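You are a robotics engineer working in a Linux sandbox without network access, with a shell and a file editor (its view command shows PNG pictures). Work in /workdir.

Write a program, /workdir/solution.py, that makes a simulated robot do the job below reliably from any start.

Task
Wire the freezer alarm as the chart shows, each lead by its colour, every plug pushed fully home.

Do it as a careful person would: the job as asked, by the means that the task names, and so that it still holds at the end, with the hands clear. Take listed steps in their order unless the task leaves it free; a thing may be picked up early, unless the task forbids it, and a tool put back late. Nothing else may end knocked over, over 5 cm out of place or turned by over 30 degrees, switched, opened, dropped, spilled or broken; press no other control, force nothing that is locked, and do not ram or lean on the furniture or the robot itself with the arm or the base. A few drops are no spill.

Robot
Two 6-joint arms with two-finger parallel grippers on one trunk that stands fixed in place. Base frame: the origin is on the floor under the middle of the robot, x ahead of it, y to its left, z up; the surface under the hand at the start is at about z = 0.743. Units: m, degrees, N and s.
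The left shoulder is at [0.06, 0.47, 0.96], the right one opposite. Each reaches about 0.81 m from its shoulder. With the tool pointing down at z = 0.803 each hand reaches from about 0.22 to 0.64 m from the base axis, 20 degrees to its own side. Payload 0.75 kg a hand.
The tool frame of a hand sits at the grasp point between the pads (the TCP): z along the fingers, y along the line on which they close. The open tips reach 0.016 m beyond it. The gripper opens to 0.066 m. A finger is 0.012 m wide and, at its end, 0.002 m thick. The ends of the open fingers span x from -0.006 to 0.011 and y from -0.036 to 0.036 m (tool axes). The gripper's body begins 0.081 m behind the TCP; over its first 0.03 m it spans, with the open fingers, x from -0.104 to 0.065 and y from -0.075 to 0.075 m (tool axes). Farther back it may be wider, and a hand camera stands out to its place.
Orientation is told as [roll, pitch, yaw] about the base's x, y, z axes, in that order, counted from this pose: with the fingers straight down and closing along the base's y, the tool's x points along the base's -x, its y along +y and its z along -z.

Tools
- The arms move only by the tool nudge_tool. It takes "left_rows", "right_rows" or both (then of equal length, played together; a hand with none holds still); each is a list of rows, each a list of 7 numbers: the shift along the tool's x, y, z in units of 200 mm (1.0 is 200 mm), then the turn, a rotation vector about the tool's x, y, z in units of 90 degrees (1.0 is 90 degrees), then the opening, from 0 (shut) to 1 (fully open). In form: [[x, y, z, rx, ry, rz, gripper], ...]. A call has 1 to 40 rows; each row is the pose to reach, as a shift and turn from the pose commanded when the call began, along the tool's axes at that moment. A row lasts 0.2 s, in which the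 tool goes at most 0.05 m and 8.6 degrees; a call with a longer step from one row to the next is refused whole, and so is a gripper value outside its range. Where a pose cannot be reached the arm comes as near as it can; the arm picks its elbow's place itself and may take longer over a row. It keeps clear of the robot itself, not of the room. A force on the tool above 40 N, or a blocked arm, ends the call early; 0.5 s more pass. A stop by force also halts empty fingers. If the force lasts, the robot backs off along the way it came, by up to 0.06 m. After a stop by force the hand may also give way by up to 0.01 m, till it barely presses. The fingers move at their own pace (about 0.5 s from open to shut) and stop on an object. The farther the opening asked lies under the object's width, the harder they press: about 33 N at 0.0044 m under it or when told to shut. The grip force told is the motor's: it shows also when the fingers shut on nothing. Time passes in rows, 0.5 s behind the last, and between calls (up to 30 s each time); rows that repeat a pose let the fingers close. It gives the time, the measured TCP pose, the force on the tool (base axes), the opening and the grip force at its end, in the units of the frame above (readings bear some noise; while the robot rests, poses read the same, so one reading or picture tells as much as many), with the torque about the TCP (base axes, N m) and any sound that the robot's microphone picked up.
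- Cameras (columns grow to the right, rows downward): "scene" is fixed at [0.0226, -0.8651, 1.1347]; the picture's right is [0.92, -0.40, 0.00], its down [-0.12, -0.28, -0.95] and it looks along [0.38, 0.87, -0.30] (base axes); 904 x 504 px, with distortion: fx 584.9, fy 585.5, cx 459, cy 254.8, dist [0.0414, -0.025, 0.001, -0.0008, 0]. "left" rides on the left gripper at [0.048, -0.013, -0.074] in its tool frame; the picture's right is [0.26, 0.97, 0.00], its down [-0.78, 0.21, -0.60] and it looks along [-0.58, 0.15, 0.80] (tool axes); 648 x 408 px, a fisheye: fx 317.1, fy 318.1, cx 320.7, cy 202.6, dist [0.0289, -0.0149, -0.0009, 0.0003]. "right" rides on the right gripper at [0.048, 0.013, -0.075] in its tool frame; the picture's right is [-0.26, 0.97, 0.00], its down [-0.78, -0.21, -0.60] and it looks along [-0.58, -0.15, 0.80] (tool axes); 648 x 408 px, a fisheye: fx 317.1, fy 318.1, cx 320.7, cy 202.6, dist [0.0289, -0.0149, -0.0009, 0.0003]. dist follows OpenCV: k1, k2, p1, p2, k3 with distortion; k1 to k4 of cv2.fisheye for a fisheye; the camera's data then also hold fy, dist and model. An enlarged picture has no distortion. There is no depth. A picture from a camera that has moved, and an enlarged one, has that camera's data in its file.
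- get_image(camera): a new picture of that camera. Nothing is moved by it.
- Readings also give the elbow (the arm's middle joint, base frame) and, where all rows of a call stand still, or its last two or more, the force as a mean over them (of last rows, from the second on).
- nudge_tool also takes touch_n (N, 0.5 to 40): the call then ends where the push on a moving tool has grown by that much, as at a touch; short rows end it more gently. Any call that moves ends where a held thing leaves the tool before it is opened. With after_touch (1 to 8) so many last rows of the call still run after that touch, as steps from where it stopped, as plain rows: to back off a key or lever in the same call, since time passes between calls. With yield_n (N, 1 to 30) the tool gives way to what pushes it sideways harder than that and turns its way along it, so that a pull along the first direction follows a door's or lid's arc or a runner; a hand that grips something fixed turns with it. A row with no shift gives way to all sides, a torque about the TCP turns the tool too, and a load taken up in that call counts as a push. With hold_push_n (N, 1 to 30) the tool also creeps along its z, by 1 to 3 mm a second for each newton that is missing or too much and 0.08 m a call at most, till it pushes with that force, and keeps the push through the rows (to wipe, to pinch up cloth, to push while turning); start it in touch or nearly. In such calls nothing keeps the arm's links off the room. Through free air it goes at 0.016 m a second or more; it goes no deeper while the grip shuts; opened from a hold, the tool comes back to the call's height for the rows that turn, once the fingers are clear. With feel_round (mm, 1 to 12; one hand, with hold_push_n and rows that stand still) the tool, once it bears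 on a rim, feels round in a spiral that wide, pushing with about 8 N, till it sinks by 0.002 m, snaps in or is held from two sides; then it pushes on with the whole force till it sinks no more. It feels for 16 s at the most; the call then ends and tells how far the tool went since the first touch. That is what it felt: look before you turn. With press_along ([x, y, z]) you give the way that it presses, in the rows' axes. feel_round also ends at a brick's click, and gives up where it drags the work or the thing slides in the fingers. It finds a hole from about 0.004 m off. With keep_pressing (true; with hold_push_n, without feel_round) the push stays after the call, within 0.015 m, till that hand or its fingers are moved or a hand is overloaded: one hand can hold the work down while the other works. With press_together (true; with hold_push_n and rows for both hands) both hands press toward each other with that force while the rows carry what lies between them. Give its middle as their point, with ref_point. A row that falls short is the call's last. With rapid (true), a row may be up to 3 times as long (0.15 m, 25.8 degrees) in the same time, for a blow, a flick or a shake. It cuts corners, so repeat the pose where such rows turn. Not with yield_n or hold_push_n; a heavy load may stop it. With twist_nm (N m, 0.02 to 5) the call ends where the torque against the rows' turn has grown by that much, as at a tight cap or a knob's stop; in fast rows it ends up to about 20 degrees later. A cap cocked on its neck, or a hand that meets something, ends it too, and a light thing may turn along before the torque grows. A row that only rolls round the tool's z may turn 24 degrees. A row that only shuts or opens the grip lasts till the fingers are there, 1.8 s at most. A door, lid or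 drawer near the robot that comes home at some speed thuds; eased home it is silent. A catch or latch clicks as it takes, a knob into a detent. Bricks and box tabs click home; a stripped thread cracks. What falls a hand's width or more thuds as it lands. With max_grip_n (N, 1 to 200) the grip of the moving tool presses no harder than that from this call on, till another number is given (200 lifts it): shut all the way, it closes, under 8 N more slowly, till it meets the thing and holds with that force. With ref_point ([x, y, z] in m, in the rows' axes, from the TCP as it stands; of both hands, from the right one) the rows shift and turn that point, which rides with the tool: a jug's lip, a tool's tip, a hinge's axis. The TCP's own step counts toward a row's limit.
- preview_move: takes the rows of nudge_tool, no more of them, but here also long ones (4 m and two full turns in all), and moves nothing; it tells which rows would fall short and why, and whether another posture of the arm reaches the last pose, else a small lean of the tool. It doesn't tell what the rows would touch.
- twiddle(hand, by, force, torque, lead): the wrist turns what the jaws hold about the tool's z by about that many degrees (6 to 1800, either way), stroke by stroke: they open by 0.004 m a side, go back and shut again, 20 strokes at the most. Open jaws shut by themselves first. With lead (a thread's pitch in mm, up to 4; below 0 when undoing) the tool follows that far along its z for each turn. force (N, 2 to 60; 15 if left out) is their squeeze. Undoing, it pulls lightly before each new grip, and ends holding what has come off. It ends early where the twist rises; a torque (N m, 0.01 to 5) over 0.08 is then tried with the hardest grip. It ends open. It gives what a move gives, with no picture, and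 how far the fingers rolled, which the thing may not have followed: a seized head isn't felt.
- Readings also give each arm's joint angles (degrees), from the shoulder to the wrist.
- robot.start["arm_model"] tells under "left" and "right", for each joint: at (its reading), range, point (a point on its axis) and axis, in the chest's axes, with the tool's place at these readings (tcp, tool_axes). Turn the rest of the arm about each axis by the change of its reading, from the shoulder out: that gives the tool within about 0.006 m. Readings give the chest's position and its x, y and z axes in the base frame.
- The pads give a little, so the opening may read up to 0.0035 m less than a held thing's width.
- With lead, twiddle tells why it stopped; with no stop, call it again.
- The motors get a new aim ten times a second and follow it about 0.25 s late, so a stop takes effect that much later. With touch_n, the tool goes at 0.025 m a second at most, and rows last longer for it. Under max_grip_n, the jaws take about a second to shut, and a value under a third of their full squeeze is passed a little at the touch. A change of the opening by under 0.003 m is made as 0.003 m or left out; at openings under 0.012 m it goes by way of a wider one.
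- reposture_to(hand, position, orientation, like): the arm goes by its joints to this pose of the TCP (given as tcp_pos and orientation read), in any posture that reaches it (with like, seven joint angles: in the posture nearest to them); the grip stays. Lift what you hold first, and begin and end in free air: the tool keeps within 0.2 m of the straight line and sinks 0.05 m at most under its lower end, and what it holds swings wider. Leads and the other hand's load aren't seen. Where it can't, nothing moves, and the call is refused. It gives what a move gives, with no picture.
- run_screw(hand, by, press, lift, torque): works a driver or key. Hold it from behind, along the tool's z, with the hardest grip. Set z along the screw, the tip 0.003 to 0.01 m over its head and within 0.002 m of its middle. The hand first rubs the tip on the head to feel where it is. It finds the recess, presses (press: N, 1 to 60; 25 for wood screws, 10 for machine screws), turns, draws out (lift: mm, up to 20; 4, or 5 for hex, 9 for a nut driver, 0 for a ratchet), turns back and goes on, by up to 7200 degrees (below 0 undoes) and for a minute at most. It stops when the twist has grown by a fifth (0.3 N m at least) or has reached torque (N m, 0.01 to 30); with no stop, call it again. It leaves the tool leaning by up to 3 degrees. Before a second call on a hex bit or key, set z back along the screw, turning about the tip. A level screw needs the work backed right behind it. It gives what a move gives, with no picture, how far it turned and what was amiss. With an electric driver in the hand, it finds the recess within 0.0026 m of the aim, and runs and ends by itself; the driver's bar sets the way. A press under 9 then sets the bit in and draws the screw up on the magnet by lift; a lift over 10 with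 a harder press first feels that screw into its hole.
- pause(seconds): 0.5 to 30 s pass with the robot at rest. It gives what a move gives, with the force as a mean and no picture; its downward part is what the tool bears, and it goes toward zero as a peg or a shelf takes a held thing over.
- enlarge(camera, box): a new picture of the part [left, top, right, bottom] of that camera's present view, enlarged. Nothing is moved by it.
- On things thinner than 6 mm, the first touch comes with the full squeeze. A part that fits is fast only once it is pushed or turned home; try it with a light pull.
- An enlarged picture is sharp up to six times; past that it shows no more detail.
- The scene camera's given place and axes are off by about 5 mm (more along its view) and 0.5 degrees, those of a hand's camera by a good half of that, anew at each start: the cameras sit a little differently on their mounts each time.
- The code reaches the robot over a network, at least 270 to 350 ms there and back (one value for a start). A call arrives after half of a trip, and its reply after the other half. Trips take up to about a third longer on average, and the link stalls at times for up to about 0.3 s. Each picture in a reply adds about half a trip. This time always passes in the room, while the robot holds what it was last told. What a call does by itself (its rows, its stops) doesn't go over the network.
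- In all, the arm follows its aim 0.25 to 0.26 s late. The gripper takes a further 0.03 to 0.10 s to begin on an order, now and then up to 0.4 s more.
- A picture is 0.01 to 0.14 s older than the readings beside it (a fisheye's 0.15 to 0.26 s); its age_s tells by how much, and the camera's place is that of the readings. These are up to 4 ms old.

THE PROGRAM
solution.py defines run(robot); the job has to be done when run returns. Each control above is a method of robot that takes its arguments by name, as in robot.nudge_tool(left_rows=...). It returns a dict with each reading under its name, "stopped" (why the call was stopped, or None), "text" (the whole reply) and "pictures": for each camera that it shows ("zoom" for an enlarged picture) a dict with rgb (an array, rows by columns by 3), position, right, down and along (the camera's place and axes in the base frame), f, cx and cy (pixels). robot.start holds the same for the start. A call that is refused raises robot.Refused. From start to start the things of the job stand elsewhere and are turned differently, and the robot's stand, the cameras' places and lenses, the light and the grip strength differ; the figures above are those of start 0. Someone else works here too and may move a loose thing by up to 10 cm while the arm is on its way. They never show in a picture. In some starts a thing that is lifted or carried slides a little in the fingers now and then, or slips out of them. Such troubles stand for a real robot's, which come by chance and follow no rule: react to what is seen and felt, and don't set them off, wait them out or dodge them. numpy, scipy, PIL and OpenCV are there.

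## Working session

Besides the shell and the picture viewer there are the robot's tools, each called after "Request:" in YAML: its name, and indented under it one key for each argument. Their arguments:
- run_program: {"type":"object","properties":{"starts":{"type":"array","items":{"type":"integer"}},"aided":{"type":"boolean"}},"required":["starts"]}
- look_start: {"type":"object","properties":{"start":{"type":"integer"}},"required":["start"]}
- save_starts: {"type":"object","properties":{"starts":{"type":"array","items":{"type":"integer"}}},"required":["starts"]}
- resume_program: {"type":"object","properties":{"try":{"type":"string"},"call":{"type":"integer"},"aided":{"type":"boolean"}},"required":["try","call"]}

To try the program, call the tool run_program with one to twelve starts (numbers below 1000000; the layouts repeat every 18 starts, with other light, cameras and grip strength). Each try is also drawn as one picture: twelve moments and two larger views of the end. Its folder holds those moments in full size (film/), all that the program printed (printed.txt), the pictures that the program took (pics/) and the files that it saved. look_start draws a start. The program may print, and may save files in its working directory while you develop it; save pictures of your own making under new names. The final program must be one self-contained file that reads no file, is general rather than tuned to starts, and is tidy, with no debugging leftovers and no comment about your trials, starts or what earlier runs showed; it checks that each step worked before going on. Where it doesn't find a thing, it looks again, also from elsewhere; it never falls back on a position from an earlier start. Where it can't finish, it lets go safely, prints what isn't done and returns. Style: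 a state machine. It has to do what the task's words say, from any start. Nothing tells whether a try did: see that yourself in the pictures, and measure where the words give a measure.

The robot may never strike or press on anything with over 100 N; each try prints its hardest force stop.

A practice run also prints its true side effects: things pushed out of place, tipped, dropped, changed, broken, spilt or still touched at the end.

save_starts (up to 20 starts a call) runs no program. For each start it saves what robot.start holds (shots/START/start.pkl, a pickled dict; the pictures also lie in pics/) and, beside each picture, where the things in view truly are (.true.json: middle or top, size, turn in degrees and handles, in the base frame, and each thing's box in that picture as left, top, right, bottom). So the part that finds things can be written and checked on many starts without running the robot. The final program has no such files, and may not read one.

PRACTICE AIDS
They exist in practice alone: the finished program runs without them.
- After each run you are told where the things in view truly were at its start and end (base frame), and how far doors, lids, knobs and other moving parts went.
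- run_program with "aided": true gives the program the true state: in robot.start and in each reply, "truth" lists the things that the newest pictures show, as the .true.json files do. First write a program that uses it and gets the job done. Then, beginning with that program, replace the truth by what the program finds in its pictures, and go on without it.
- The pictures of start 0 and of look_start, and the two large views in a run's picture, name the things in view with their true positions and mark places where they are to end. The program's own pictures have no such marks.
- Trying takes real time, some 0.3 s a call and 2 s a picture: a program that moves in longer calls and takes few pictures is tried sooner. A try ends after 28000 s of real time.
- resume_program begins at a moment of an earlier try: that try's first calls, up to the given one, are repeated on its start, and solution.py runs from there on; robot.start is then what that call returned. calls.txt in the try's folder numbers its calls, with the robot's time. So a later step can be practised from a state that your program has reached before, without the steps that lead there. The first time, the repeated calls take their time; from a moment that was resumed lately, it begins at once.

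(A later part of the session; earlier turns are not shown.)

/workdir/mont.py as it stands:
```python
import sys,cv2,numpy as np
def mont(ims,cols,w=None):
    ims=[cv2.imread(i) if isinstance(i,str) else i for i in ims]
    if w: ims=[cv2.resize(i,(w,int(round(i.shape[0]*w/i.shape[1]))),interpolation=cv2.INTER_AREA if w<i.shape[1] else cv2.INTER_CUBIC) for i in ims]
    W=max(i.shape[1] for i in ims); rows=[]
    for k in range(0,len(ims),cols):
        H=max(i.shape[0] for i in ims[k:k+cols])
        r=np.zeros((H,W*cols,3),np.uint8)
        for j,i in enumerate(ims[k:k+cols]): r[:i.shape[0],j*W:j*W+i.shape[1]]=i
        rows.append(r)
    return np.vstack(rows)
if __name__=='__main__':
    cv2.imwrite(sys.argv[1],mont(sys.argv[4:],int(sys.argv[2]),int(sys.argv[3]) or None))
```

```bash
cd /workdir/src && cat s6_wiring.py; cat hook.py build.py off.py; cat ../summ.py
```

```text
# ---------------------------------------------------------------------------------------------
# The state machine
# ---------------------------------------------------------------------------------------------

class Wiring:
    """Each state is a method that returns the next state, or raises a Setback.

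    survey -> read_chart -> scan -> choose -> grasp -> carry -> align -> push -> release -> scan
                                      |         '-> lay_down -> scan
                                      '-> inspect -> finish
    """

    MOST_SETBACKS = 45
    MOST_TRIES = 10
    MOST_PUSH = 32.0
    MOST_GAP = 0.8
    # Views of the labels for the left arm: y, yaw, tilt and distance.
    LABEL_VIEWS = ((250, 0, 35, 320), (70, -25, 32, 260), (360, 35, 30, 220), (200, -55, 35, 210),
                   (220, 55, 35, 210), (90, 0, 25, 190), (330, -30, 22, 190))
    AIM_OFFSETS = ((0, 0), (0, 0), (0, 1.3), (0, -1.3), (1.3, 0), (-1.3, 0), (0, 2.6), (0, -2.6))

    def __init__(self, robot):
        self.robot = robot
        self.arms = [Arm(robot, name) for name in ("left", "right")]
        self.scene_gains = white_balance(Picture(robot.start["pictures"]["scene"]))
        self.wiring = {}
        self.home = set()
        self.tries = Counter()
        self.setbacks = Counter()
        self.views, self.plugs = [], {}
        self.job = self.held = self.sighting = None
        self.roll = self.misses = self.searches = 0

    def run(self):
        state = self.survey
        while state is not None:
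            note("STATE", state.__name__)  # DEV
            try:
                state = state()
            except (Setback, self.robot.Refused) as trouble:
                print(f"{state.__name__}: {trouble}")
                state = self.after_setback(state)

    def after_setback(self, state):
        self.setbacks[state.__name__] += 1
        if state == self.finish:
            return None
        if sum(self.setbacks.values()) > self.MOST_SETBACKS:
            return self.finish
        if state in (self.survey, self.read_chart):
            return state if self.setbacks[state.__name__] < 6 else self.finish
        return self.recover

    # ----- Moves that several states share -----

    def rise(self, arm):
        """Lifts the hand to the height at which it can cross the table."""
        x, y, z = arm.pose[:3, 3]
        if z < TRANSIT_Z - 12:
            arm.travel(frame(arm.pose[:3, :3], (min(x, -55), y, TRANSIT_Z)), 20)
        arm.drop_anchor()

    def cross_to(self, arm, pose):
        """Goes up, across and down to a pose."""
        self.rise(arm)
        x, y, z = pose[:3, 3]
        if z < TRANSIT_Z - 12:
            arm.travel(frame(pose[:3, :3], (min(x, -55), y, TRANSIT_Z)))
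        arm.travel(pose, 20 if z < TRANSIT_Z else 40)

    def park(self, arm, y=430.0):
        pose = invert(arm.board) @ shift(270, y * arm.side, 1040) @ attitude(0, 15)
        if np.linalg.norm(pose[:3, 3] - arm.pose[:3, 3]) > 25:
            self.cross_to(arm, pose)

    def make_way_for(self, arm):
        for other in self.arms:
            if other is not arm:
                self.park(other)

    def scene(self, pixels=None):
        """A picture from the scene camera, enlarged round these pixels if any are given."""
        if pixels is None:
            data = self.robot.get_image(camera="scene")["pictures"]["scene"]
        else:
            size = np.array(self.robot.start["pictures"]["scene"]["rgb"].shape[1::-1])
            low = np.clip(pixels.min(0), 0, size - 80)
            box = [int(value) for value in (*low, *np.clip(pixels.max(0), low + 80, size))]
            data = self.robot.enlarge(camera="scene", box=box)["pictures"]["zoom"]
        return Picture(data, self.scene_gains)

    def plug_pose(self):
        return self.job.arm.pose @ self.held

    def pin_tip(self):
        """Where the tip of the held plug's pin is, counted from the socket's mouth."""
        return apply(invert(self.job.socket.mouth) @ self.plug_pose(), (self.job.socket.depth, 0, 0))

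    def look_at_plug(self, arm, pose, margin, socket=None):
        points = apply(pose, fill((-42, -9, -7), (6, 9, 7), 50))
        if socket is not None:
            points = np.vstack([points, grid((0,), socket.y + np.array((-25, 25)), (-5, 36))])
        return arm.look_at(points, margin)

    def measure_held(self, picture):
        """Finds how the plug sits in the fingers."""
        arm = self.job.arm
        if arm.width < 4:
            self.held = None
            raise Setback("the fingers hold no plug")
        x, _, z = self.held[:3, 0]
        square = held_pose(frame(np.outer(unit(np.array([x, 0, z])), (1, 0, 0)),
                                 self.held[:3, 3] * (1, 0, 1)))
        pose = fit_plug(picture, self.job.plug.colour, arm.pose @ square, 7,
                        within((5, 0.7, 3), (0.1, 12, 1.5)), pitches=(-16, -8, 0, 8, 16))
        self.held = held_pose(invert(arm.pose) @ pose)
        note("held: tips at", apply(invert(self.held), (0, 0, TIP_Z)), "tilt", np.degrees(np.arcsin(self.held[2, 0])), "width", arm.width)  # DEV

    def measure_at_socket(self):
        """Finds the held plug and the socket's labels in one picture."""
        arm, socket = self.job.arm, self.job.socket
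        picture = self.look_at_plug(arm, self.plug_pose(), 14, socket)
        before = self.pin_tip()  # DEV
        self.measure_held(picture)
        picture.hide(apply(self.plug_pose(), np.vstack(PlugOutline.SOLIDS)))
        self.sighting = fit_labels(picture, socket.y, 4, self.sighting.weights)
        arm.anchor(self.sighting)
        note("TIP", self.pin_tip(), "was", before, "angles", to_vector(upright(self.plug_pose()))[4:])  # DEV

    def firmly_held(self):
        along, _, height = apply(invert(self.held), (0, 0, TIP_Z))
        return -22 < along < -6 and height < 0.8 and 9 < self.job.arm.width < 13.5

    def gap_at(self, arm, socket):
        """The pose of the plug in a socket, as seen from just behind it."""
        picture = self.look_at_plug(arm, socket.mouth, 30, socket)
        bare = picture.free.copy()
        picture.hide(apply(socket.mouth, np.vstack(PlugOutline.SOLIDS[:2])))
        self.sighting = fit_labels(picture, socket.y, 8)
        arm.anchor(self.sighting)
        picture.pose, picture.free = arm.pose @ arm.mount, bare
        pose = fit_plug(picture, self.wiring[socket], socket.mouth, 8, within((8, 0.3, 0.3), (0.1, 2, 2)))
        note("SEATED", socket, to_vector(invert(socket.mouth) @ pose))  # DEV
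        return pose

    # ----- States -----

    def survey(self):
        """Finds the board and teaches each arm where it truly is."""
        attempt = self.setbacks["survey"]
        for arm in self.arms:
            arm.expect_board(np.eye(4))
            arm.opening = VIEW_OPENING
            arm.travel(shift(250, (190 + 70 * (attempt % 3)) * arm.side, 1030) @ attitude(0, 35))
        board = guess_board([self.scene(), *(arm.look() for arm in self.arms)])
        for arm in self.arms:
            arm.expect_board(board)
        for arm in self.arms:
            self.make_way_for(arm)
            arm.travel(shift(-250, (250 + 40 * attempt) * arm.side, 150) @ attitude())
            ends = apply(arm.pose, grid((-10, 10), (-28, 28), (0, TIP_Z)))
            arm.mount = fit_fingers(arm.look_at(ends, 15), arm.mount, arm.width)
            for y, yaw, tilt, distance in self.LABEL_VIEWS:
                target = np.array([0, y * arm.side, 15])
                pose = view_pose(arm, target, yaw * arm.side, tilt, distance)
                if strain(arm, pose) < np.inf:
                    doubt = (60, 35, 20)[min(len(arm.sightings), 2)]
                    arm.travel(pose, 40)
                    picture = arm.look_at(target + grid((0,), (-130, 130), (-20, 40)), doubt)
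                    arm.calibrate(fit_labels(picture, target[1], doubt))
            if len(arm.sightings) < 3:
                raise Setback(f"the {arm.name} hand saw too few labels")
        return self.read_chart

    def read_chart(self):
        attempt = self.setbacks["read_chart"]
        for arm in self.arms:
            self.park(arm, (170, 300, 430)[attempt % 3])
        to_board = invert(self.arms[0].board)
        whole = Picture(self.robot.start["pictures"]["scene"])
        whole.pose = to_board @ whole.pose
        wide = self.scene(whole.pixels(grid((150, 330), (-300, 300), (50, 300))))
        wide.pose = to_board @ wide.pose
        _, ends = find_bars(wide)
        lefts, rights = ends[::2], ends[1::2]
        rim = np.vstack([2 * lefts - rights, 2.3 * rights - 1.3 * lefts])
        rim += 0.3 * np.tile(lefts - lefts.mean(0), (2, 1))
        rays = np.c_[(rim - wide.centre) / wide.focal, np.ones(len(rim))]
        close = self.scene(whole.pixels(apply(wide.pose, 1000 * rays)))
        close.pose = to_board @ close.pose
        self.wiring = read_wiring(close)
        for colour in LEAD_COLOURS:
            print(f"The {colour} lead joins", " and ".join(map(str, self.sockets_of(colour))))
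        return self.scan

    def sockets_of(self, colour):
        return [socket for socket in SOCKETS if self.wiring[socket] == colour]

    def scan(self):
        """Looks over the table for loose plugs, from other places after a fruitless look."""
        self.job = self.held = None
        if len(self.home) == len(SOCKETS):
            return self.inspect
        stations = ((250, 0, 210), (430, 0, 150), (110, -25, 150), (300, 40, 150), (330, -45, 150))
        y, yaw, z = stations[self.searches]
        if not self.searches:
            self.views = []
        for arm in self.arms:
            self.rise(arm)
        for arm in sorted(self.arms, key=lambda arm: arm.side * arm.pose[1, 3]):
            arm.opening = FULL_OPENING
            if self.searches:
                self.make_way_for(arm)
            for tilt in (0, 22):
                pose = shift(-260, y * arm.side, z) @ attitude(yaw * arm.side, tilt)
                if arm.reaches(pose):
                    arm.travel(pose, 40)
                    picture = arm.look()
                    for socket in self.home:
                        picture.hide(apply(socket.mouth, fill((-42, -9, -9), (0, 9, 9), 50)))
                    self.views.append(TableView(picture))
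        self.plugs = {}
        for colour in LEAD_COLOURS:
            wanted, found = len(set(self.sockets_of(colour)) - self.home), []
            seen = [plug for view in self.views if wanted for plug in view.plugs(colour)]
            for plug in sorted(seen, key=lambda plug: -plug.score):
                if all(np.linalg.norm(plug.middle - other.middle) > 40 for other in found):
                    found.append(plug)
            self.plugs[colour] = sorted(found[:wanted], key=lambda plug: -plug.middle[1])
            if found: note(colour, *[f"({p.middle[0]:.0f},{p.middle[1]:.0f}) {heading(p.pose):.0f}deg s{p.score:.2f};" for p in found])  # DEV
        draw_table(self)  # DEV
        return self.choose

    def pairs(self):
        """Each loose plug that is in sight, with the socket that it is to go into."""
        for colour, plugs in self.plugs.items():
            sockets = [socket for socket in self.sockets_of(colour) if socket not in self.home]
            if len(plugs) == 1 and heading(plugs[0].pose) < 0:
                sockets.reverse()
            yield from zip(plugs, sockets)

    def urgency(self, plug, socket):
        """Low for a lead that is half done or near the board, and for the end that pulls it."""
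        others = [other for other in self.plugs[plug.colour] if other is not plug]
        rank = 150 * max(0, self.tries[socket] - 2)
        if self.home.intersection(self.sockets_of(plug.colour)) or self.tries[socket]:
            return rank - 100
        if not others:
            return rank + 400
        slack = (np.linalg.norm(plug.middle - others[0].middle)
                 - np.linalg.norm((-60, socket.y, PLUG_Z) - others[0].middle))
        return rank - max(plug.middle[0], others[0].middle[0]) + slack / 20

    def plan_move(self, plug, socket):
        cords = np.vstack([view.cords(plug.colour) for view in self.views])
        fixed = self.home.intersection(self.sockets_of(plug.colour))
        tether = apply(fixed.pop().mouth, (-40, 0, 0)) if fixed else None
        return moving_job(self.arms, plug, socket, cords, tether)

    def choose(self):
        """Picks the next plug, and the arm and grip for it."""
        for plug, socket in sorted(self.pairs(), key=lambda pair: self.urgency(*pair)):
            if self.tries[socket] >= self.MOST_TRIES:
                continue
            jobs = list(filter(None, (direct_job(arm, plug, socket) for arm in self.arms)))
            for job in jobs:
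                job.cost += 60 * (self.tries[socket] % 3 == 2)
            if all(job.cost > 40 for job in jobs):
                jobs += filter(None, [self.plan_move(plug, socket)])
            if jobs:
                self.job = min(jobs, key=lambda job: job.cost)
                self.tries[socket] += 1
                self.searches = 0
                note_job(self.job)  # DEV
                return self.grasp
        self.searches += 1
        return self.scan if self.searches < 5 else self.finish

    def grasp(self):
        """Closes in on the plug by sight, grips it and lifts it off the table."""
        arm, plug, grip = self.job.arm, self.job.plug, self.job.grip
        self.make_way_for(arm)
        arm.opening = GRASP_OPENING + 5
        self.cross_to(arm, plug.pose @ grip @ shift(z=-HOVER))
        lying = within((15, 15, 8), (0.1, 5, 15))
        plug.pose = upright(fit_plug(self.look_at_plug(arm, plug.pose, 50), plug.colour, plug.pose,
                                     25, lying, yaws=(-14, -7, 0, 7, 14)))
        if strain(arm, plug.pose @ grip) == np.inf:
            raise Setback(f"the {plug.colour} plug lies too awkwardly for this grip")
        arm.travel(plug.pose @ grip @ shift(z=-22), 12)
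        plug.pose = upright(fit_plug(self.look_at_plug(arm, plug.pose, 25), plug.colour, plug.pose,
                                     6, lying))
        arm.opening = GRASP_OPENING
        for back in (13, 6, 0):
            arm.steer(plug.pose @ grip @ shift(z=-back))
            note("  descend", back, to_vector(invert(plug.pose @ grip @ shift(z=-back)) @ arm.pose), "plug z", plug.middle[2] - PLUG_Z)  # DEV
        arm.grip(0)
        self.held = held_pose(invert(grip))
        arm.travel(arm.pose @ shift(z=-30), 8)
        self.measure_held(self.look_at_plug(arm, self.plug_pose(), 25))
        if self.job.spot is not None:
            return self.lay_down
        if not self.firmly_held():
            raise Setback(f"the {plug.colour} plug sits badly in the fingers")
        return self.carry

    def lay_down(self):
        """Lays the held plug on its spot on the table."""
        arm = self.job.arm
        pose = self.job.spot @ invert(held_pose(invert(self.job.grip)))
        if np.linalg.norm(pose[:2, 3] - arm.pose[:2, 3]) > 30:
            self.cross_to(arm, shift(z=15) @ pose)
        arm.travel(shift(z=3) @ pose, 6)
        arm.grip(GRASP_OPENING + 3)
        self.held = None
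        arm.travel(arm.pose @ shift(z=-35), 10)
        return self.scan

    def carry(self):
        """Brings the plug in front of its socket, taking a bearing on the labels on the way."""
        arm, socket = self.job.arm, self.job.socket
        cost, self.roll = insertion_roll(arm, socket, self.held)
        if cost == np.inf:
            raise Setback("the plug cannot reach its socket as it is held")
        before = shift(-socket.depth - STAND_OFF) @ socket.mouth @ turn("x", self.roll) @ invert(self.held)
        self.cross_to(arm, shift(-10, 0, TRANSIT_Z) @ before)
        picture = arm.look_at(grid((0,), socket.y + np.array((-70, 70)), (-10, 45)), 15)
        picture.hide(apply(self.plug_pose(), np.vstack(PlugOutline.SOLIDS)))
        self.sighting = fit_labels(picture, socket.y, 10)
        arm.calibrate(self.sighting)
        arm.anchor(self.sighting)
        arm.travel(before, 12)
        self.measure_at_socket()
        self.misses = 0
        return self.align

    def align(self):
        """Steers the pin onto the socket's axis and into its mouth."""
        arm, socket = self.job.arm, self.job.socket
        aim = np.array(self.AIM_OFFSETS[self.misses])
        for x, gain in ((-15, 1), (-12, 0.7), (-9, 0.6), (-6.5, 0.5), (-4, 0.5), (-1.5, 0.4)):
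            across = self.pin_tip()[1:]
            goal = (socket.mouth @ shift(x - socket.depth, *across + gain * (aim - across))
                    @ turn("x", self.roll) @ invert(self.held))
            arm.steer(goal, apply(self.held, (socket.depth, 0, 0)))
            note("  step", x, self.pin_tip())  # DEV
            if x == -9:
                self.measure_at_socket()
                if not self.firmly_held():
                    raise Setback("the plug has slid in the fingers")
        arm.slide(5 * arm.board[:3, 0])
        self.measure_at_socket()
        return self.push

    def push(self):
        """Pushes straight on, a little harder whenever the plug stalls, until it is at its stop."""
        arm, socket = self.job.arm, self.job.socket
        depth = self.pin_tip()[0]
        mouth, lag = shift(-depth) @ arm.pose, arm.sliding_lag()
        force, stalls, snapped = 2.0, 0, False
        while force <= self.MOST_PUSH and arm.force < 34:
            arm.press(shift(depth + 1) @ mouth, lag, self.held[:3, 3], force)
            advance = self.pin_tip()[0] - depth
            depth += advance
            snapped |= "snap" in arm.heard
            stalls = stalls + 1 if advance < 0.35 else 0
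            note("  push", force, self.pin_tip(), "F", arm.force, "w", arm.width, arm.heard)  # DEV
            if stalls >= 2 and (snapped or depth > socket.depth + 3):
                break
            if depth < 2.2 and force >= 6:
                return self.back_off
            force += 2.0 * (advance < 1.5)
        return self.release

    def back_off(self):
        """Draws back from a missed socket, to try again a little aside."""
        arm = self.job.arm
        arm.relax()
        arm.travel(shift(-STAND_OFF) @ arm.pose, 6)
        self.misses += 1
        if self.misses == len(self.AIM_OFFSETS):
            raise Setback(f"the pin does not find {self.job.socket}")
        self.measure_at_socket()
        return self.align

    def release(self):
        """Lets go of the plug and checks that no gap is left behind it."""
        arm, socket = self.job.arm, self.job.socket
        arm.relax()
        arm.grip(GRASP_OPENING + 9)
        self.held = None
        arm.travel(arm.pose @ shift(z=-20), 8)
        pose = self.gap_at(arm, socket)
        if -pose[0, 3] > self.MOST_GAP:
            self.job.plug.pose = pose
            return self.regrip
        self.home.add(socket)
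        return self.scan

    def regrip(self):
        """Takes hold again of a plug that stands proud of its socket."""
        arm, socket = self.job.arm, self.job.socket
        self.tries[socket] += 1
        if self.tries[socket] > self.MOST_TRIES:
            raise Setback(f"the plug in {socket} does not go home")
        self.held = invert(grip_pose(30, 0, PLUG_MIDDLE - 2) @ shift(z=2))
        _, self.roll = insertion_roll(arm, socket, self.held)
        goal = upright(self.job.plug.pose) @ turn("x", self.roll) @ invert(self.held)
        for back in (14, 7, 2, 0):
            arm.steer(goal @ shift(z=-back))
        arm.grip(0)
        self.measure_at_socket()
        self.misses = 0
        return self.push

    def inspect(self):
        """Checks that every plug is still home now that all are in."""
        held = invert(grip_pose(30, 0, PLUG_MIDDLE) @ shift(z=-25))
        for socket in SOCKETS:
            (_, roll), arm = min(((insertion_roll(arm, socket, held), arm) for arm in self.arms),
                                 key=lambda option: option[0])
            self.make_way_for(arm)
            arm.opening = VIEW_OPENING
            self.cross_to(arm, socket.mouth @ turn("x", roll) @ invert(held))
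            self.home.remove(socket)
            pose = self.gap_at(arm, socket)
            if -pose[0, 3] > self.MOST_GAP:
                self.job = Job(Plug(self.wiring[socket], pose, 1, np.zeros((0, 3))), socket, arm, None, 0)
                return self.regrip
            self.home.add(socket)
        return self.finish

    def recover(self):
        """Puts down whatever is held and clears the table for a new look."""
        if self.held is not None and self.job.spot is None:
            x, y, _ = apply(self.plug_pose(), (PLUG_MIDDLE, 0, 0))
            self.job.spot = (shift(min(x, -110), y, PLUG_Z) @ turn("z", heading(self.plug_pose()))
                             @ shift(-PLUG_MIDDLE))
            return self.lay_down
        for arm in self.arms:
            if arm.opening < GRASP_OPENING:
                arm.grip(GRASP_OPENING + 3)
            self.rise(arm)
        return self.scan

    def finish(self):
        """Takes both hands clear and tells what is left undone."""
        undone = [str(socket) for socket in SOCKETS if socket not in self.home]
        print(f"Not done: no plug is home in {', '.join(undone)}." if undone else "All plugs are home.")
        for arm in self.arms:
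            arm.grip(VIEW_OPENING)
            self.park(arm)


def run(robot):
    Wiring(robot).run()


# ---- development aids ----
import pickle as _pickle, time as _time, os as _os, traceback as _tb
np.set_printoptions(precision=2, suppress=True, linewidth=220)
_LOG = []; _CALLS = [0]; _OUT = ['.']
def note(*a):
    print(f"#{_CALLS[0]}", *[f"{x:.2f}" if isinstance(x, (float, np.floating)) else x for x in a], flush=True)
def note_reply(arm, r):
    extra = [l for l in r['text'].split('\n') if not l.startswith(('left_', 'right_', 'chest', 'time_s')) and 'joints allow' not in l]
    if extra: note('  reply', extra)
def keep(arm, p):
    _LOG.append(dict(kind='picture', call=_CALLS[0], arm=arm.name, pose=p.pose, mount=arm.mount, width=arm.width, gains=arm.gains, joints=arm.joints, board=arm.board))
def draw(o, pose, targets):
    im = np.ascontiguousarray((255 * (np.clip(o.picture.rgb, 0, 255) / 255) ** .75).astype(np.uint8)[..., ::-1])
    im[cv2.Canny(np.uint8(o.picture.free * 255), 50, 100) > 0] = (255, 120, 0)
    for pts, c in ((o.edges(pose)[1], (255, 255, 0)), (targets, (255, 0, 255))):
        for u, v in pts: cv2.circle(im, (int(np.clip(u, -9, 2000) * 8), int(np.clip(v, -9, 2000) * 8)), 5, c, -1, cv2.LINE_AA, 3)
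    cv2.imwrite(f'{_OUT[0]}/fit_{_CALLS[0]:04d}_{type(o).__name__[0]}.jpg', im)
def save_image(tag, im): cv2.imwrite(f'{_OUT[0]}/fit_{_CALLS[0]:04d}_{tag}.jpg', np.clip(im, 0, 255).astype(np.uint8))
def note_job(j):
    g = j.grip
    note('JOB', j.plug.colour, j.plug.middle[:2], heading(j.plug.pose), '->', j.socket, j.arm.name, 'tilt', np.degrees(np.arcsin(g[0, 2])), 'roll', np.degrees(np.arcsin(g[2, 1])), 'along', apply(g, (0, 0, 13))[0], 'cost', float(j.cost), '' if j.spot is None else f'SPOT {j.spot[:2, 3]} {heading(j.spot):.0f}')
def note_path(arm, poses):
    if not arm.sightings: return
    c = min(clearance(arm, arm.true_pose(arm.linkage.solve(p), arm.errors)) for p in poses)
    if c < 4: note('  TIGHT PATH', c)
def draw_table(w):
    ims = []
    for v in w.views[-4:]:
        im = np.ascontiguousarray(np.clip(v.shown, 0, 255).astype(np.uint8)[..., ::-1])
        for ps in w.plugs.values():
            for p in ps:
                cv2.polylines(im, [np.int32(apply(p.pose, [(-32, -11, 0), (2, -11, 0), (20, 0, 0), (2, 11, 0), (-32, 11, 0)])[:, :2] - v.CORNER)], False, (255, 255, 255), 1)
        ims.append(np.ascontiguousarray(im.swapaxes(0, 1)[::-1, ::-1]))
    save_image('table', np.vstack(ims))
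    W = np.array([(i.max(2) > 0) / (50 + np.linalg.norm(v.CELLS[..., :2] - v.eye[:2], axis=2).T[::-1, ::-1]) for i, v in zip(ims, w.views[-4:])])
    W = np.array([cv2.erode(x, np.ones((7, 7))) for x in W]).argmax(0)
    save_image('map', np.take_along_axis(np.array(ims), W[None, ..., None], 0)[0])
class _Spy:
    def __init__(s, robot): s._r = robot; s.start = robot.start; s.Refused = robot.Refused; _LOG.append(dict(kind='start', call=0, reply=robot.start))
    def __getattr__(s, n):
        def f(**k):
            r = getattr(s._r, n)(**k); _CALLS[0] += 1; _LOG.append(dict(kind=n, call=_CALLS[0], args=k, reply=r)); return r
        return f
if 'run' in globals():
    _run = run
    def run(robot):
        t = _time.time()
        try: _run(_Spy(robot))
        except Exception: print(_tb.format_exc()); raise
        finally:
            _pickle.dump(_LOG, open('log.pkl', 'wb')); print('real', round(_time.time() - t), 'cpu', round(_time.process_time()))
import sys,glob,re
def source(dev=True,extra=None):
    s=''.join(open(f).read() for f in sorted(glob.glob('/workdir/src/s[0-9]_*.py')))
    if extra: s+=open(extra).read()
    if dev: return s+open('/workdir/src/hook.py').read()
    return ''.join(l for l in s.splitlines(True) if not l.rstrip().endswith('# DEV')).rstrip()+'\n'
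if __name__=='__main__':
    a=sys.argv[1:]; open('/workdir/src/sol.py','w').write(source())
    open('/workdir/solution.py','w').write(source(a[:1]!=['final'],a[0] if a and a[0]!='final' else None))
import sol,pickle,sys,glob,time,os
from sol import *
sys.path.insert(0,'/workdir')
from mont import mont
sol._OUT[0]='/workdir/tmp/o'
def load(run):
    d=sorted(glob.glob(f'/workdir/runs/{run}*'),key=len)[0]; L=pickle.load(open(d+'/log.pkl','rb')); P={}
    for e in L:
        if e['kind'] in('enlarge','get_image'): P[e['call']]=dict(data=list(e['reply']['pictures'].values())[0],args=e['args'])
        if e['kind']=='picture': P[e['call']].update(e)
    return L,P
def pic(e):
    p=Picture(e['data'],e['gains']); p.pose=e['pose']; sol._CALLS[0]=e['call']
    for s in(-1,1): p.hide(apply(p.pose@invert(e['mount']),finger_points(e['width'],s)))
    return p
class Rb:
    def __init__(s,L): s.start=L[0]['reply']
def show(files,cols,w): cv2.imwrite('/workdir/tmp/a.png',mont(files,cols,w))
import sys,re,glob
def summ(d,lo=0,hi=1e9):
    out=[];cur=None;st='';tip='';push='';snap='';first=False
    sq=lambda s:re.sub(r'\s+',' ',s).replace('[ ','[').replace(' ]',']')
    for l in open(d+'/printed.txt'):
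        l=l.rstrip(); m=re.match(r'#(\d+) +(.*)',l)
        if not m:
            if not l.startswith('The ') and out: out[-1][1]+=' !!'+l[:105]
            elif not l.startswith('The '): print(l)
            continue
        n,t=int(m[1]),re.sub(r'(\d\.\d)\d',r'\1',sq(m[2]))
        if t.startswith('JOB'): out.append([n,re.sub(r'\.\d*','',t[4:]).replace('the ','')]); first=True
        elif t.startswith('STATE'):
            if st=='push' and out: out[-1][1]+=f' | in{tip}{snap} {push}'; snap=push=''
            st=t[6:]
            if st in('inspect',): out.append([n,st])
            if st in('regrip',): out[-1][1]+=' REGRIP'
        elif t.startswith('TIP'): tip=t[4:t.index(']')+1]
        elif t.startswith('push'):
            push=t[5:t.index(' w ')]
            if 'snap' in t: snap=' snap@'+t.split('[')[1].split()[0]
        elif t.startswith('held') and first: out[-1][1]+=' | held '+t[14:].replace('width','w').replace('tilt ','t'); first=False
        elif t.startswith('SEATED'): v=t[t.index('[')+1:-1].split(); out[-1][1]+=f' S#{n}({v[0]},{v[2]},p{v[4]})'
        elif ('leant' in t or 'TIGHT' in t) and out: out[-1][1]+=f' !!#{n}'+t[:60]
    for n,t in out:
        if lo<=n<=hi: print(f'#{n}',t)
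for d in sorted(glob.glob(f'/workdir/runs/{sys.argv[1]}')): print('==',d); summ(d,*map(int,sys.argv[2:]))
```

```bash
cd /workdir && ls runs | tail -8; python3 summ.py 016_start0 0 1100 | cut -c1-520
```

```text
015_start1
015_start12
015_start14
015_start17
015_start6
015_start7
016_start0
016_start17
== /workdir/runs/016_start0
#53 red [-108 -259] -100 -> BATTERY box right tilt 30 roll 0 along -13 cost 12 | held [-11.9 0.1 -3.1] t28.8 w 11.5 | in[0.2 1.3 -0.0] snap@7.3 22.0 [9.3 -0.2 1.0] F 28.1 S#96(-1.0,1.0,p3.2) REGRIP !!regrip: the red plug is not where it was expected !!lay_down: the right arm was stopped: stopped in row 4 (right hand): the held thing left the tool; the com
#112 red [-62 52] 76 -> alarm's DC IN right tilt 30 roll -16 along -14 cost 33 | held [-12.0 0.1 2.6] t29.3 w 11.3 !!grasp: the red plug sits badly in the fingers
#139 red [-114 35] 84 -> alarm's DC IN right tilt 30 roll 0 along -13 cost 5 | held [-14.2 0.2 -0.9] t26.9 w 11.5 !!push: the right arm was stopped: stopped in row 1 (right hand): the arm was blocked; the commanded pose i | in[3.0 0.2 -1.0] 24.0 [9.4 -0.1 2.2] F 28.3
#194 red [-107 -87] -20 -> alarm's DC IN right tilt 12 roll 0 along -13 cost 40 SPOT [-97 -157] -30 | held [-13.3 0.0 -5.4] t11.3 w 11.5
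#221 red [-68 -92] -12 -> alarm's DC IN right tilt 30 roll 0 along -13 cost 4 | held [-13.0 0.0 -2.0] t28.3 w 11.5 !!push: the right arm was stopped: stopped in row 1 (right hand): the arm was blocked; the commanded pose i | in[2.6 0.6 -0.2] 24.0 [8.8 -0.7 1.4] F 27.1 !!lay_down: the right arm was stopped: stopped in row 3 (right hand): the force on the tool passed its limi
#272 purple [-105 62] 84 -> alarm's BELL right tilt 30 roll 0 along -13 cost 16 | held [-13.5 0.0 -3.0] t27.4 w 11.5 !!push: the right arm was stopped: stopped in row 2 (right hand): the arm was blocked; the commanded pose i | in[3.4 0.1 -0.3] 20.0 [11.2 -0.1 0.5] F 22.6 !!lay_down: the right arm was stopped: stopped in row 3 (right hand): the force on the tool passed its limi
#322 purple [-74 -407] -68 -> BELL box right tilt 30 roll 0 along -13 cost 6 | held [-17.7 0.2 -1.6] t27.6 w 11.5 !!carry: the labels are not where they were expected
#351 purple [-102 -283] 20 -> BELL box right tilt 24 roll -16 along -14 cost 16 | held [-13.2 0.1 -0.6] t22.8 w 11.3 !!carry: the labels are not where they were expected
#380 purple [-110 -279] 12 -> BELL box right tilt 0 roll 0 along -14 cost 40 SPOT [-96 -275] 0 | held [-15.5 0.0 -5.5] t1.5 w 11.5
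#404 purple [-108 -277] 12 -> BELL box right tilt 30 roll -8 along -14 cost 13 | held [-12.3 0.1 -1.3] t28.7 w 11.5 !!carry: too little of the thing is in view
#433 yellow [-127 -50] -92 -> alarm's B left tilt 30 roll 0 along -13 cost 13 | held [-15.1 -0.3 -0.8] t26.3 w 11.5 | in[2.4 0.7 -0.1] snap@14.3 22.0 [15.4 0.5 -0.9] F 23.8 S#476(2.6,-0.5,p-1.5)
#485 yellow [-114 373] 76 -> WHITE FREEZER box left tilt 30 roll 0 along -13 cost 4 | held [-14.8 -0.3 -2.4] t28.5 w 11.5 | in[3.3 0.0 -0.1] snap@15.4 30.0 [16.2 0.5 -0.6] F 35.1 S#532(2.2,-0.3,p-2.2)
#541 orange [-155 378] 84 -> LAMP box left tilt 24 roll 0 along -13 cost 9 | held [-14.6 -0.2 -2.5] t21.0 w 11.5 !!carry: the labels are not where they were expected
#570 orange [-105 361] 4 -> LAMP box left tilt 18 roll 8 along -13 cost 15 | held [-14.8 -0.3 -0.6] t14.1 w 11.5 !!carry: too little of the thing is in view
#599 orange [-104 359] 4 -> LAMP box left tilt 12 roll 0 along -13 cost 40 SPOT [-97 357] 30 | held [-14.1 -0.3 -2.5] t8.4 w 11.5
#623 orange [-107 355] 20 -> LAMP box left tilt 18 roll 0 along -13 cost 11 | held [-13.9 -0.3 -2.8] t15.2 w 11.5 !!carry: the labels are not where they were expected
#655 orange [-229 -142] -84 -> alarm's LAMP right tilt 30 roll -8 along -14 cost 11 | held [-13.4 0.0 -1.7] t28.4 w 11.5 !!push: the right arm was stopped: stopped in row 1 (right hand): the arm was blocked; the commanded pose i | in[2.1 -0.0 -0.0] 22.0 [9.6 -0.1 0.6] F 33.4 !!lay_down: the right arm was stopped: stopped in row 3 (right hand): the force on the tool passed its limi
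#705 orange [-181 21] -52 -> alarm's LAMP left tilt 24 roll 0 along -13 cost 38 !!grasp: the orange plug is not where it was expected
#718 orange [-181 22] -52 -> alarm's LAMP right tilt -12 roll 20 along -13 cost 43 SPOT [-137 -57] -30 !!grasp: the orange plug is not where it was expected
#731 orange [-154 12] 164 -> alarm's LAMP right tilt 24 roll -16 along -14 cost 23 !!grasp: the orange plug is not where it was expected
#746 green [-185 93] 92 -> alarm's A left tilt 24 roll 0 along -13 cost 10 | held [-13.3 -0.2 -3.0] t22.4 w 11.5 | in[3.6 0.2 -0.2] snap@16.2 28.0 [17.5 0.5 -0.8] F 35.5 S#791(2.0,-0.3,p-1.7)
#800 green [-168 -339] -92 -> BLACK FREEZER box right tilt 24 roll 0 along -13 cost 8 | held [-11.1 0.0 -3.5] t25.9 w 11.5 !!carry: too little of the thing is in view
#829 green [-110 -184] -4 -> BLACK FREEZER box right tilt 30 roll 0 along -13 cost 4 | held [-11.0 0.0 -3.3] t29.4 w 11.5 | in[1.5 -0.0 0.0] snap@13.4 28.0 [14.2 -0.5 0.6] F 30.4 S#875(-0.5,0.8,p2.4)
#884 orange [-104 369] 36 -> LAMP box left tilt 24 roll 0 along -13 cost 10 | held [-15.1 -0.3 -2.6] t20.7 w 11.5 !!carry: too little of the thing is in view
#913 orange [-168 21] 164 -> alarm's LAMP right tilt 24 roll -16 along -20 cost 36 !!grasp: the orange plug is not where it was expected
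#928 purple [-72 -308] -4 -> BELL box right tilt 30 roll 0 along -13 cost 10 | held [-11.7 0.0 -2.4] t29.0 w 11.5 !!carry: too little of the thing is in view
#957 orange [-104 361] 12 -> LAMP box left tilt -12 roll -30 along -13 cost 39 SPOT [-97 382] 30 | held [-14.5 -0.3 1.5] t-14.4 w 11.5
#981 orange [-172 17] 164 -> alarm's LAMP right tilt -12 roll -20 along -21 cost 51 SPOT [-150 -11] 90 !!grasp: the orange plug is not where it was expected
#996 purple [-110 -282] 12 -> BELL box right tilt 0 roll 0 along -14 cost 40 SPOT [-96 -275] 0 | held [-11.8 0.0 -5.5] t3.1 w 11.5
#1020 orange [-108 383] 36 -> LAMP box left tilt 24 roll 0 along -13 cost 10 | held [-15.1 -0.4 -2.2] t20.1 w 11.5 !!carry: the labels are not where they were expected
#1049 orange [-149 17] 164 -> alarm's LAMP right tilt 24 roll -16 along -14 cost 25 !!grasp: the orange plug is not where it was expected
#1064 purple [-111 -278] 12 -> BELL box right tilt 30 roll -8 along -14 cost 13 | held [-13.1 0.1 -1.0] t28.7 w 11.5 !!carry: the labels are not where they were expected
#1093 orange [-103 364] 20 -> LAMP box left tilt 18 roll 0 along -13 cost 11 | held [-13.3 -0.4 -3.2] t16.2 w 11.5 !!carry: too little of the thing is in view
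```

```bash
cd /workdir && python3 summ.py 016_start17 0 1000 | cut -c1-520
```

```text
== /workdir/runs/016_start17
#53 purple [-110 -275] -92 -> BELL box right tilt 30 roll 0 along -13 cost 8 | held [-11.9 0.1 -3.0] t28.9 w 11.5 | in[1.9 0.0 -0.1] snap@13.2 26.0 [14.5 -1.0 0.5] F 27.4 S#98(-0.6,0.8,p3.2)
#107 purple [-97 138] 84 -> alarm's BELL left tilt 24 roll 0 along -13 cost 13 | held [-12.0 -0.1 -3.3] t24.7 w 11.5 | in[2.1 -0.8 -0.9] 6.0 [1.6 -1.1 -0.8] F 12.2 | in[1.4 -1.9 0.1] 6.0 [1.4 -1.8 1.0] F 16.0 | in[0.7 -2.5 3.2] 6.0 [0.7 -3.5 3.6] F 11.3 | in[1.9 -1.0 -1.1] snap@15.1 20.0 [15.1 -1.6 -0.2] F 24.2 S#195(1.3,-0.2,p-0.8)
#204 yellow [-110 321] 84 -> WHITE FREEZER box left tilt 30 roll 0 along -13 cost 4 | held [-14.7 -0.2 -1.8] t28.2 w 11.3 | in[0.7 -1.0 -0.2] snap@13.4 22.0 [14.2 -0.8 0.8] F 28.5 S#249(0.8,0.1,p1.2)
#258 yellow [-131 -103] -84 -> alarm's B left tilt 30 roll 0 along -13 cost 13 | held [-12.8 -0.0 -3.4] t28.1 w 11.5 !!push: the left arm was stopped: stopped in row 1 (left hand): the arm was blocked; the commanded pose is  | in[1.5 -0.1 -0.3] 20.0 [9.2 -0.8 0.7] F 23.1 !!lay_down: the left arm was stopped: stopped in row 3 (left hand): the force on the tool passed its limit 
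#307 yellow [-40 268] 36 -> alarm's B left tilt 30 roll 0 along -13 cost 4 !!grasp: the yellow plug is not where it was expected
#320 yellow [-39 270] 36 -> alarm's B left tilt 24 roll 0 along -13 cost 40 SPOT [-97 232] 30 !!grasp: the yellow plug is not where it was expected
#333 yellow [-144 44] -44 -> alarm's B left tilt 24 roll 0 along -13 cost 7 !!grasp: the yellow plug is not where it was expected
#346 orange [-146 374] 84 -> LAMP box left tilt 30 roll 0 along -13 cost 10 | held [-13.5 -0.1 -3.1] t29.3 w 11.5 | in[-1.3 -1.0 -3.3] 6.0 [-1.4 -1.4 -3.7] F 14.7 | in[-1.1 0.5 -0.5] 6.0 [-0.9 0.0 -0.2] F 13.8 | in[2.3 -0.0 0.6] snap@11.7 18.0 [12.5 -0.5 1.4] F 26.8 S#417(-1.3,0.8,p1.6) REGRIP | in[12.3 -0.1 0.4] 28.0 [13.1 -1.1 0.2] F 34.2 S#441(-1.2,0.8,p1.9) REGRIP | in[12.2 -0. 0.4] 30.0 [13.7 -0.9 0.4] F 34.2 S#466(-1.0,0.8,p2.4) REGRIP | in[12.1 -0.0 0.3] 32.0 [13.4 -0.8 0.6] F 33.0 S#492(-0.9,0.8,p2.6) REGRI
#653 red [-155 -257] -84 -> BATTERY box right tilt 30 roll 0 along -13 cost 11 | held [-11.6 0.1 -3.5] t29.0 w 11.5 | in[-0.0 0.3 -0.9] 6.0 [1.5 0. 0.8] F 8.7 | in[-1.1 0.0 -0.5] 6.0 [0.5 0.2 1.2] F 13.3 | in[-0.8 0.6 -0.0] 6.0 [-0.9 0.6 0.4] F 17.4 | in[-1.0 0.4 -1.2] 6.0 [-0.8 0.3 -0.9] F 15.5 | in[-1.2 2.3 -2.7] 6.0 [-1.4 1.9 -2.6] F 12.9 | in[-0.3 -0.2 -0.8] 6.0 [0.3 0.1 0.1] F 12.7 | in[-0.5 1.1 0.6] 6.0 [0.0 0.7 1.6] F 13.0 | in[-0.5 0.1 -5.9] 6.0 [-0.7 -0.2 -6.1] F 13.0 !!back_off: the pin does not find the 
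#802 red [-110 -388] -12 -> BATTERY box right tilt 18 roll -16 along -14 cost 22 | held [-12.2 0.1 -1.6] t18.3 w 11.3 !!carry: the labels are not where they were expected
#831 red [-106 -387] -12 -> BATTERY box right tilt -12 roll 30 along -13 cost 39 SPOT [-117 -382] -30 | held [-11.9 0.1 1.1] t-13.6 w 11.3
#858 red [-133 -381] -20 -> BATTERY box right tilt 30 roll -8 along -14 cost 18 | held [-12.6 0.2 -1.4] t29.7 w 11.5 | in[-0.7 1. -1.2] 6.0 [-0.2 0.6 -0.1] F 13.8 | in[-1.3 1.0 -0.8] 6.0 [-0.5 0.5 -0.3] F 14.9 | in[-0.3 0.7 -0.0] 6.0 [1.1 0.0 0.8] F 14.9 | in[-1.1 0.3 -1.4] 6.0 [-1.3 0.3 -1.3] F 15.7 | in[-0.5 1.2 -0.1] 6.0 [1.2 0.4 1.2] F 10.3 | in[-0.5 -0.6 -1.0] 6.0 [0.5 -0.2 0.4] F 10.3 | in[0.5 0.7 0.8] 6.0 [1.5 0.1 1.3] F 13.6 | in[-0.8 0.6 -3.2] 6.0 [-1.1 0.4 -2.6] F 9.3 !!back_off: the pin does not find the
```

```bash
cd /workdir && awk -F'[# ]' '$2>=433 && $2<=478' runs/016_start0/printed.txt | cut -c1-210; ls runs/016_start0/fit_04[4-7]*
```

```text
#433 red (24,-398) -4deg s1.07; (27,-138) -4deg s0.78;
#433 orange (-240,-224) -100deg s1.26; (-155,378) 84deg s1.19;
#433 yellow (-112,378) 92deg s1.17; (-127,-50) -92deg s1.15;
#433 green (-182,94) 92deg s1.19; (-160,-411) -84deg s1.13;
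#433 purple (-110,-280) 12deg s1.19; (25,-34) -4deg s1.07; (22,34) 4deg s1.05; (-154,-149) 36deg s0.68;
#433 STATE choose
#433 JOB yellow [-127.   -50.5] -92.00 -> the alarm's B left tilt 30.00 roll 0.00 along -13.48 cost 13.99 
#433 STATE grasp
#434   reply ['stops so far: 5, the hardest at 40 N']
#435   reply ['stops so far: 5, the hardest at 40 N']
#436   reply ['stops so far: 5, the hardest at 40 N']
#437 plug yellow support 0.93 filled 1.00 moved [-1.23 -0.73  2.04 -0.    2.29  3.08]
#438   reply ['stops so far: 5, the hardest at 40 N']
#439 plug yellow support 0.91 filled 1.00 moved [ 0.26 -0.37 -0.21 -0.   -0.49  0.25]
#440   reply ['stops so far: 5, the hardest at 40 N']
#440   descend 13 [ 0.08  2.12  0.02 -0.    0.49  0.02] plug z 2.26
#441   reply ['stops so far: 5, the hardest at 40 N']
#441   descend 6 [-0.14 -0.28  0.14  0.22  0.68  0.12] plug z 2.26
#442   reply ['stops so far: 5, the hardest at 40 N']
#442   descend 0 [-0.08  0.77 -0.41  0.17  0.57  0.04] plug z 2.26
#443   reply ['stops so far: 5, the hardest at 40 N']
#444   reply ['stops so far: 5, the hardest at 40 N']
#445 plug yellow support 0.86 filled 0.99 moved [ 3.1   0.27 -1.71  0.   -3.67 -0.35]
#445 held: tips at [-15.16  -0.36  -0.82] tilt 26.33 width 11.50
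#445 STATE carry
#446   reply ['stops so far: 5, the hardest at 40 N']
#447   reply ['stops so far: 5, the hardest at 40 N']
#448 labels 45 support 0.96 moved [-0.39  0.81  0.49  0.06  0.   -0.08]
#448 calibration left [550.16  -5.15 786.88] -5.21 [ 0.14  0.44  0.23 -0.25 -0.08 -0.06] [-0.02  0.28 -0.63  4.39 -0.09 -3.58] worst 1.36
#449   reply ['stops so far: 5, the hardest at 40 N']
#450 plug yellow support 0.79 filled 1.00 moved [-1.11 -0.11  0.46 -0.    0.85 -0.8 ]
#450 held: tips at [-14.04  -0.09  -1.49] tilt 27.18 width 11.50
#450 labels 45 support 0.98 moved [ 0.35 -0.54  0.36  0.08 -0.04 -0.02]
#450 TIP [-19.71   1.9    6.51] was [-18.25   1.84   6.54] angles [ 0.18 -0.03]
#450 STATE align
#451   reply ['stops so far: 5, the hardest at 40 N']
#451   step -15 [-14.37  -0.41   0.04]
#452   reply ['stops so far: 5, the hardest at 40 N']
#452   step -12 [-12.13  -0.5   -0.09]
#453   reply ['stops so far: 5, the hardest at 40 N']
#453   step -9 [-8.73  0.66 -0.04]
#454 plug yellow support 0.84 filled 1.00 moved [ 0.58 -0.03 -0.34 -0.   -0.89 -0.95]
#454 held: tips at [-14.64  -0.22  -0.92] tilt 26.29 width 11.50
#454 labels 45 support 0.95 moved [-0.4   0.29 -0.6  -0.04 -0.03 -0.  ]
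#454 TIP [-7.69  0.4   0.22] was [-8.66  0.64 -0.25] angles [-0.77  0.02]
#455   reply ['stops so far: 5, the hardest at 40 N']
#455   step -6.50 [-6.54  0.13  0.3 ]
#456   reply ['stops so far: 5, the hardest at 40 N']
#456   step -4 [-3.95  0.49  0.26]
#457   reply ['stops so far: 5, the hardest at 40 N']
#457   step -1.50 [-1.65 -0.01 -0.72]
#458   reply ['stops so far: 5, the hardest at 40 N']
#459 plug yellow support 0.75 filled 1.00 moved [-0.8   0.11  0.56 -0.    1.49 -0.17]
#459 held: tips at [-13.79  -0.15  -1.84] tilt 27.78 width 11.50
#459 labels 45 support 0.87 moved [-0.12 -0.08  0.22 -0.02  0.1   0.08]
#459 TIP [ 2.45  0.73 -0.19] was [ 3.11  0.31 -0.11] angles [0.78 0.5 ]
#459 STATE push
#460   reply ['stops so far: 5, the hardest at 40 N']
#460   push 2.00 [ 3.04  0.22 -0.27] F 11.29 w 11.50 
#461   reply ['stops so far: 5, the hardest at 40 N']
#461   push 4.00 [ 3.43  0.07 -0.21] F 11.23 w 11.50 
#462   reply ['stops so far: 5, the hardest at 40 N']
#462   push 6.00 [ 4.58  0.32 -0.32] F 13.75 w 11.50 
#463   reply ['stops so far: 5, the hardest at 40 N']
#463   push 8.00 [ 6.16  0.38 -0.36] F 14.05 w 11.50 
#464   reply ['stops so far: 5, the hardest at 40 N']
#464   push 8.00 [ 7.31  0.34 -0.44] F 13.73 w 11.50 
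#465   reply ['stops so far: 5, the hardest at 40 N']
#465   push 10.00 [ 8.7   0.24 -0.39] F 14.13 w 11.50 
#466   reply ['stops so far: 5, the hardest at 40 N']
#466   push 12.00 [ 9.94  0.51 -0.57] F 18.96 w 11.50 
#467   reply ['stops so far: 5, the hardest at 40 N']
#467   push 14.00 [11.1   0.44 -0.61] F 19.85 w 11.50 
#468   reply ['stops so far: 5, the hardest at 40 N']
#468   push 16.00 [12.92  0.27 -0.52] F 21.88 w 11.50 
#469   reply ['heard: snap', 'stops so far: 5, the hardest at 40 N']
#469   push 16.00 [14.32  0.38 -0.58] F 22.37 w 11.50 snap
#470   reply ['stops so far: 5, the hardest at 40 N']
#470   push 18.00 [15.21  0.6  -0.69] F 25.02 w 11.50 
#471   reply ['stops so far: 5, the hardest at 40 N']
#471   push 20.00 [15.35  0.56 -0.9 ] F 30.41 w 11.50 
#472   reply ['stops so far: 5, the hardest at 40 N']
#472   push 22.00 [15.46  0.56 -0.96] F 23.85 w 11.50 
#472 STATE release
#473   reply ['stops so far: 5, the hardest at 40 N']
#474   reply ['stops so far: 5, the hardest at 40 N']
#475   reply ['stops so far: 5, the hardest at 40 N']
#476 labels 45 support 0.94 moved [-0.28  0.41 -0.42 -0.   -0.01  0.11]
#476 plug yellow support 0.82 filled 1.00 moved [ 2.6   0.16 -0.51 -0.   -1.58  0.89]
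#476 SEATED the alarm's B [ 2.6   0.16 -0.51 -0.   -1.58  0.89]
#476 STATE scan
#477   reply ['stops so far: 5, the hardest at 40 N']
#478   reply ['stops so far: 5, the hardest at 40 N']
runs/016_start0/fit_0445_P.jpg
runs/016_start0/fit_0448_L.jpg
runs/016_start0/fit_0450_L.jpg
runs/016_start0/fit_0450_P.jpg
runs/016_start0/fit_0454_L.jpg
runs/016_start0/fit_0454_P.jpg
runs/016_start0/fit_0459_L.jpg
runs/016_start0/fit_0459_P.jpg
runs/016_start0/fit_0476_L.jpg
runs/016_start0/fit_0476_P.jpg
```

```bash
cd /workdir && python3 mont.py tmp/a.png 2 760 runs/016_start0/fit_0476_P.jpg runs/016_start0/fit_0476_L.jpg runs/016_start0/fit_0459_P.jpg runs/016_start0/fit_0459_L.jpg
```

```text
(no output)
```

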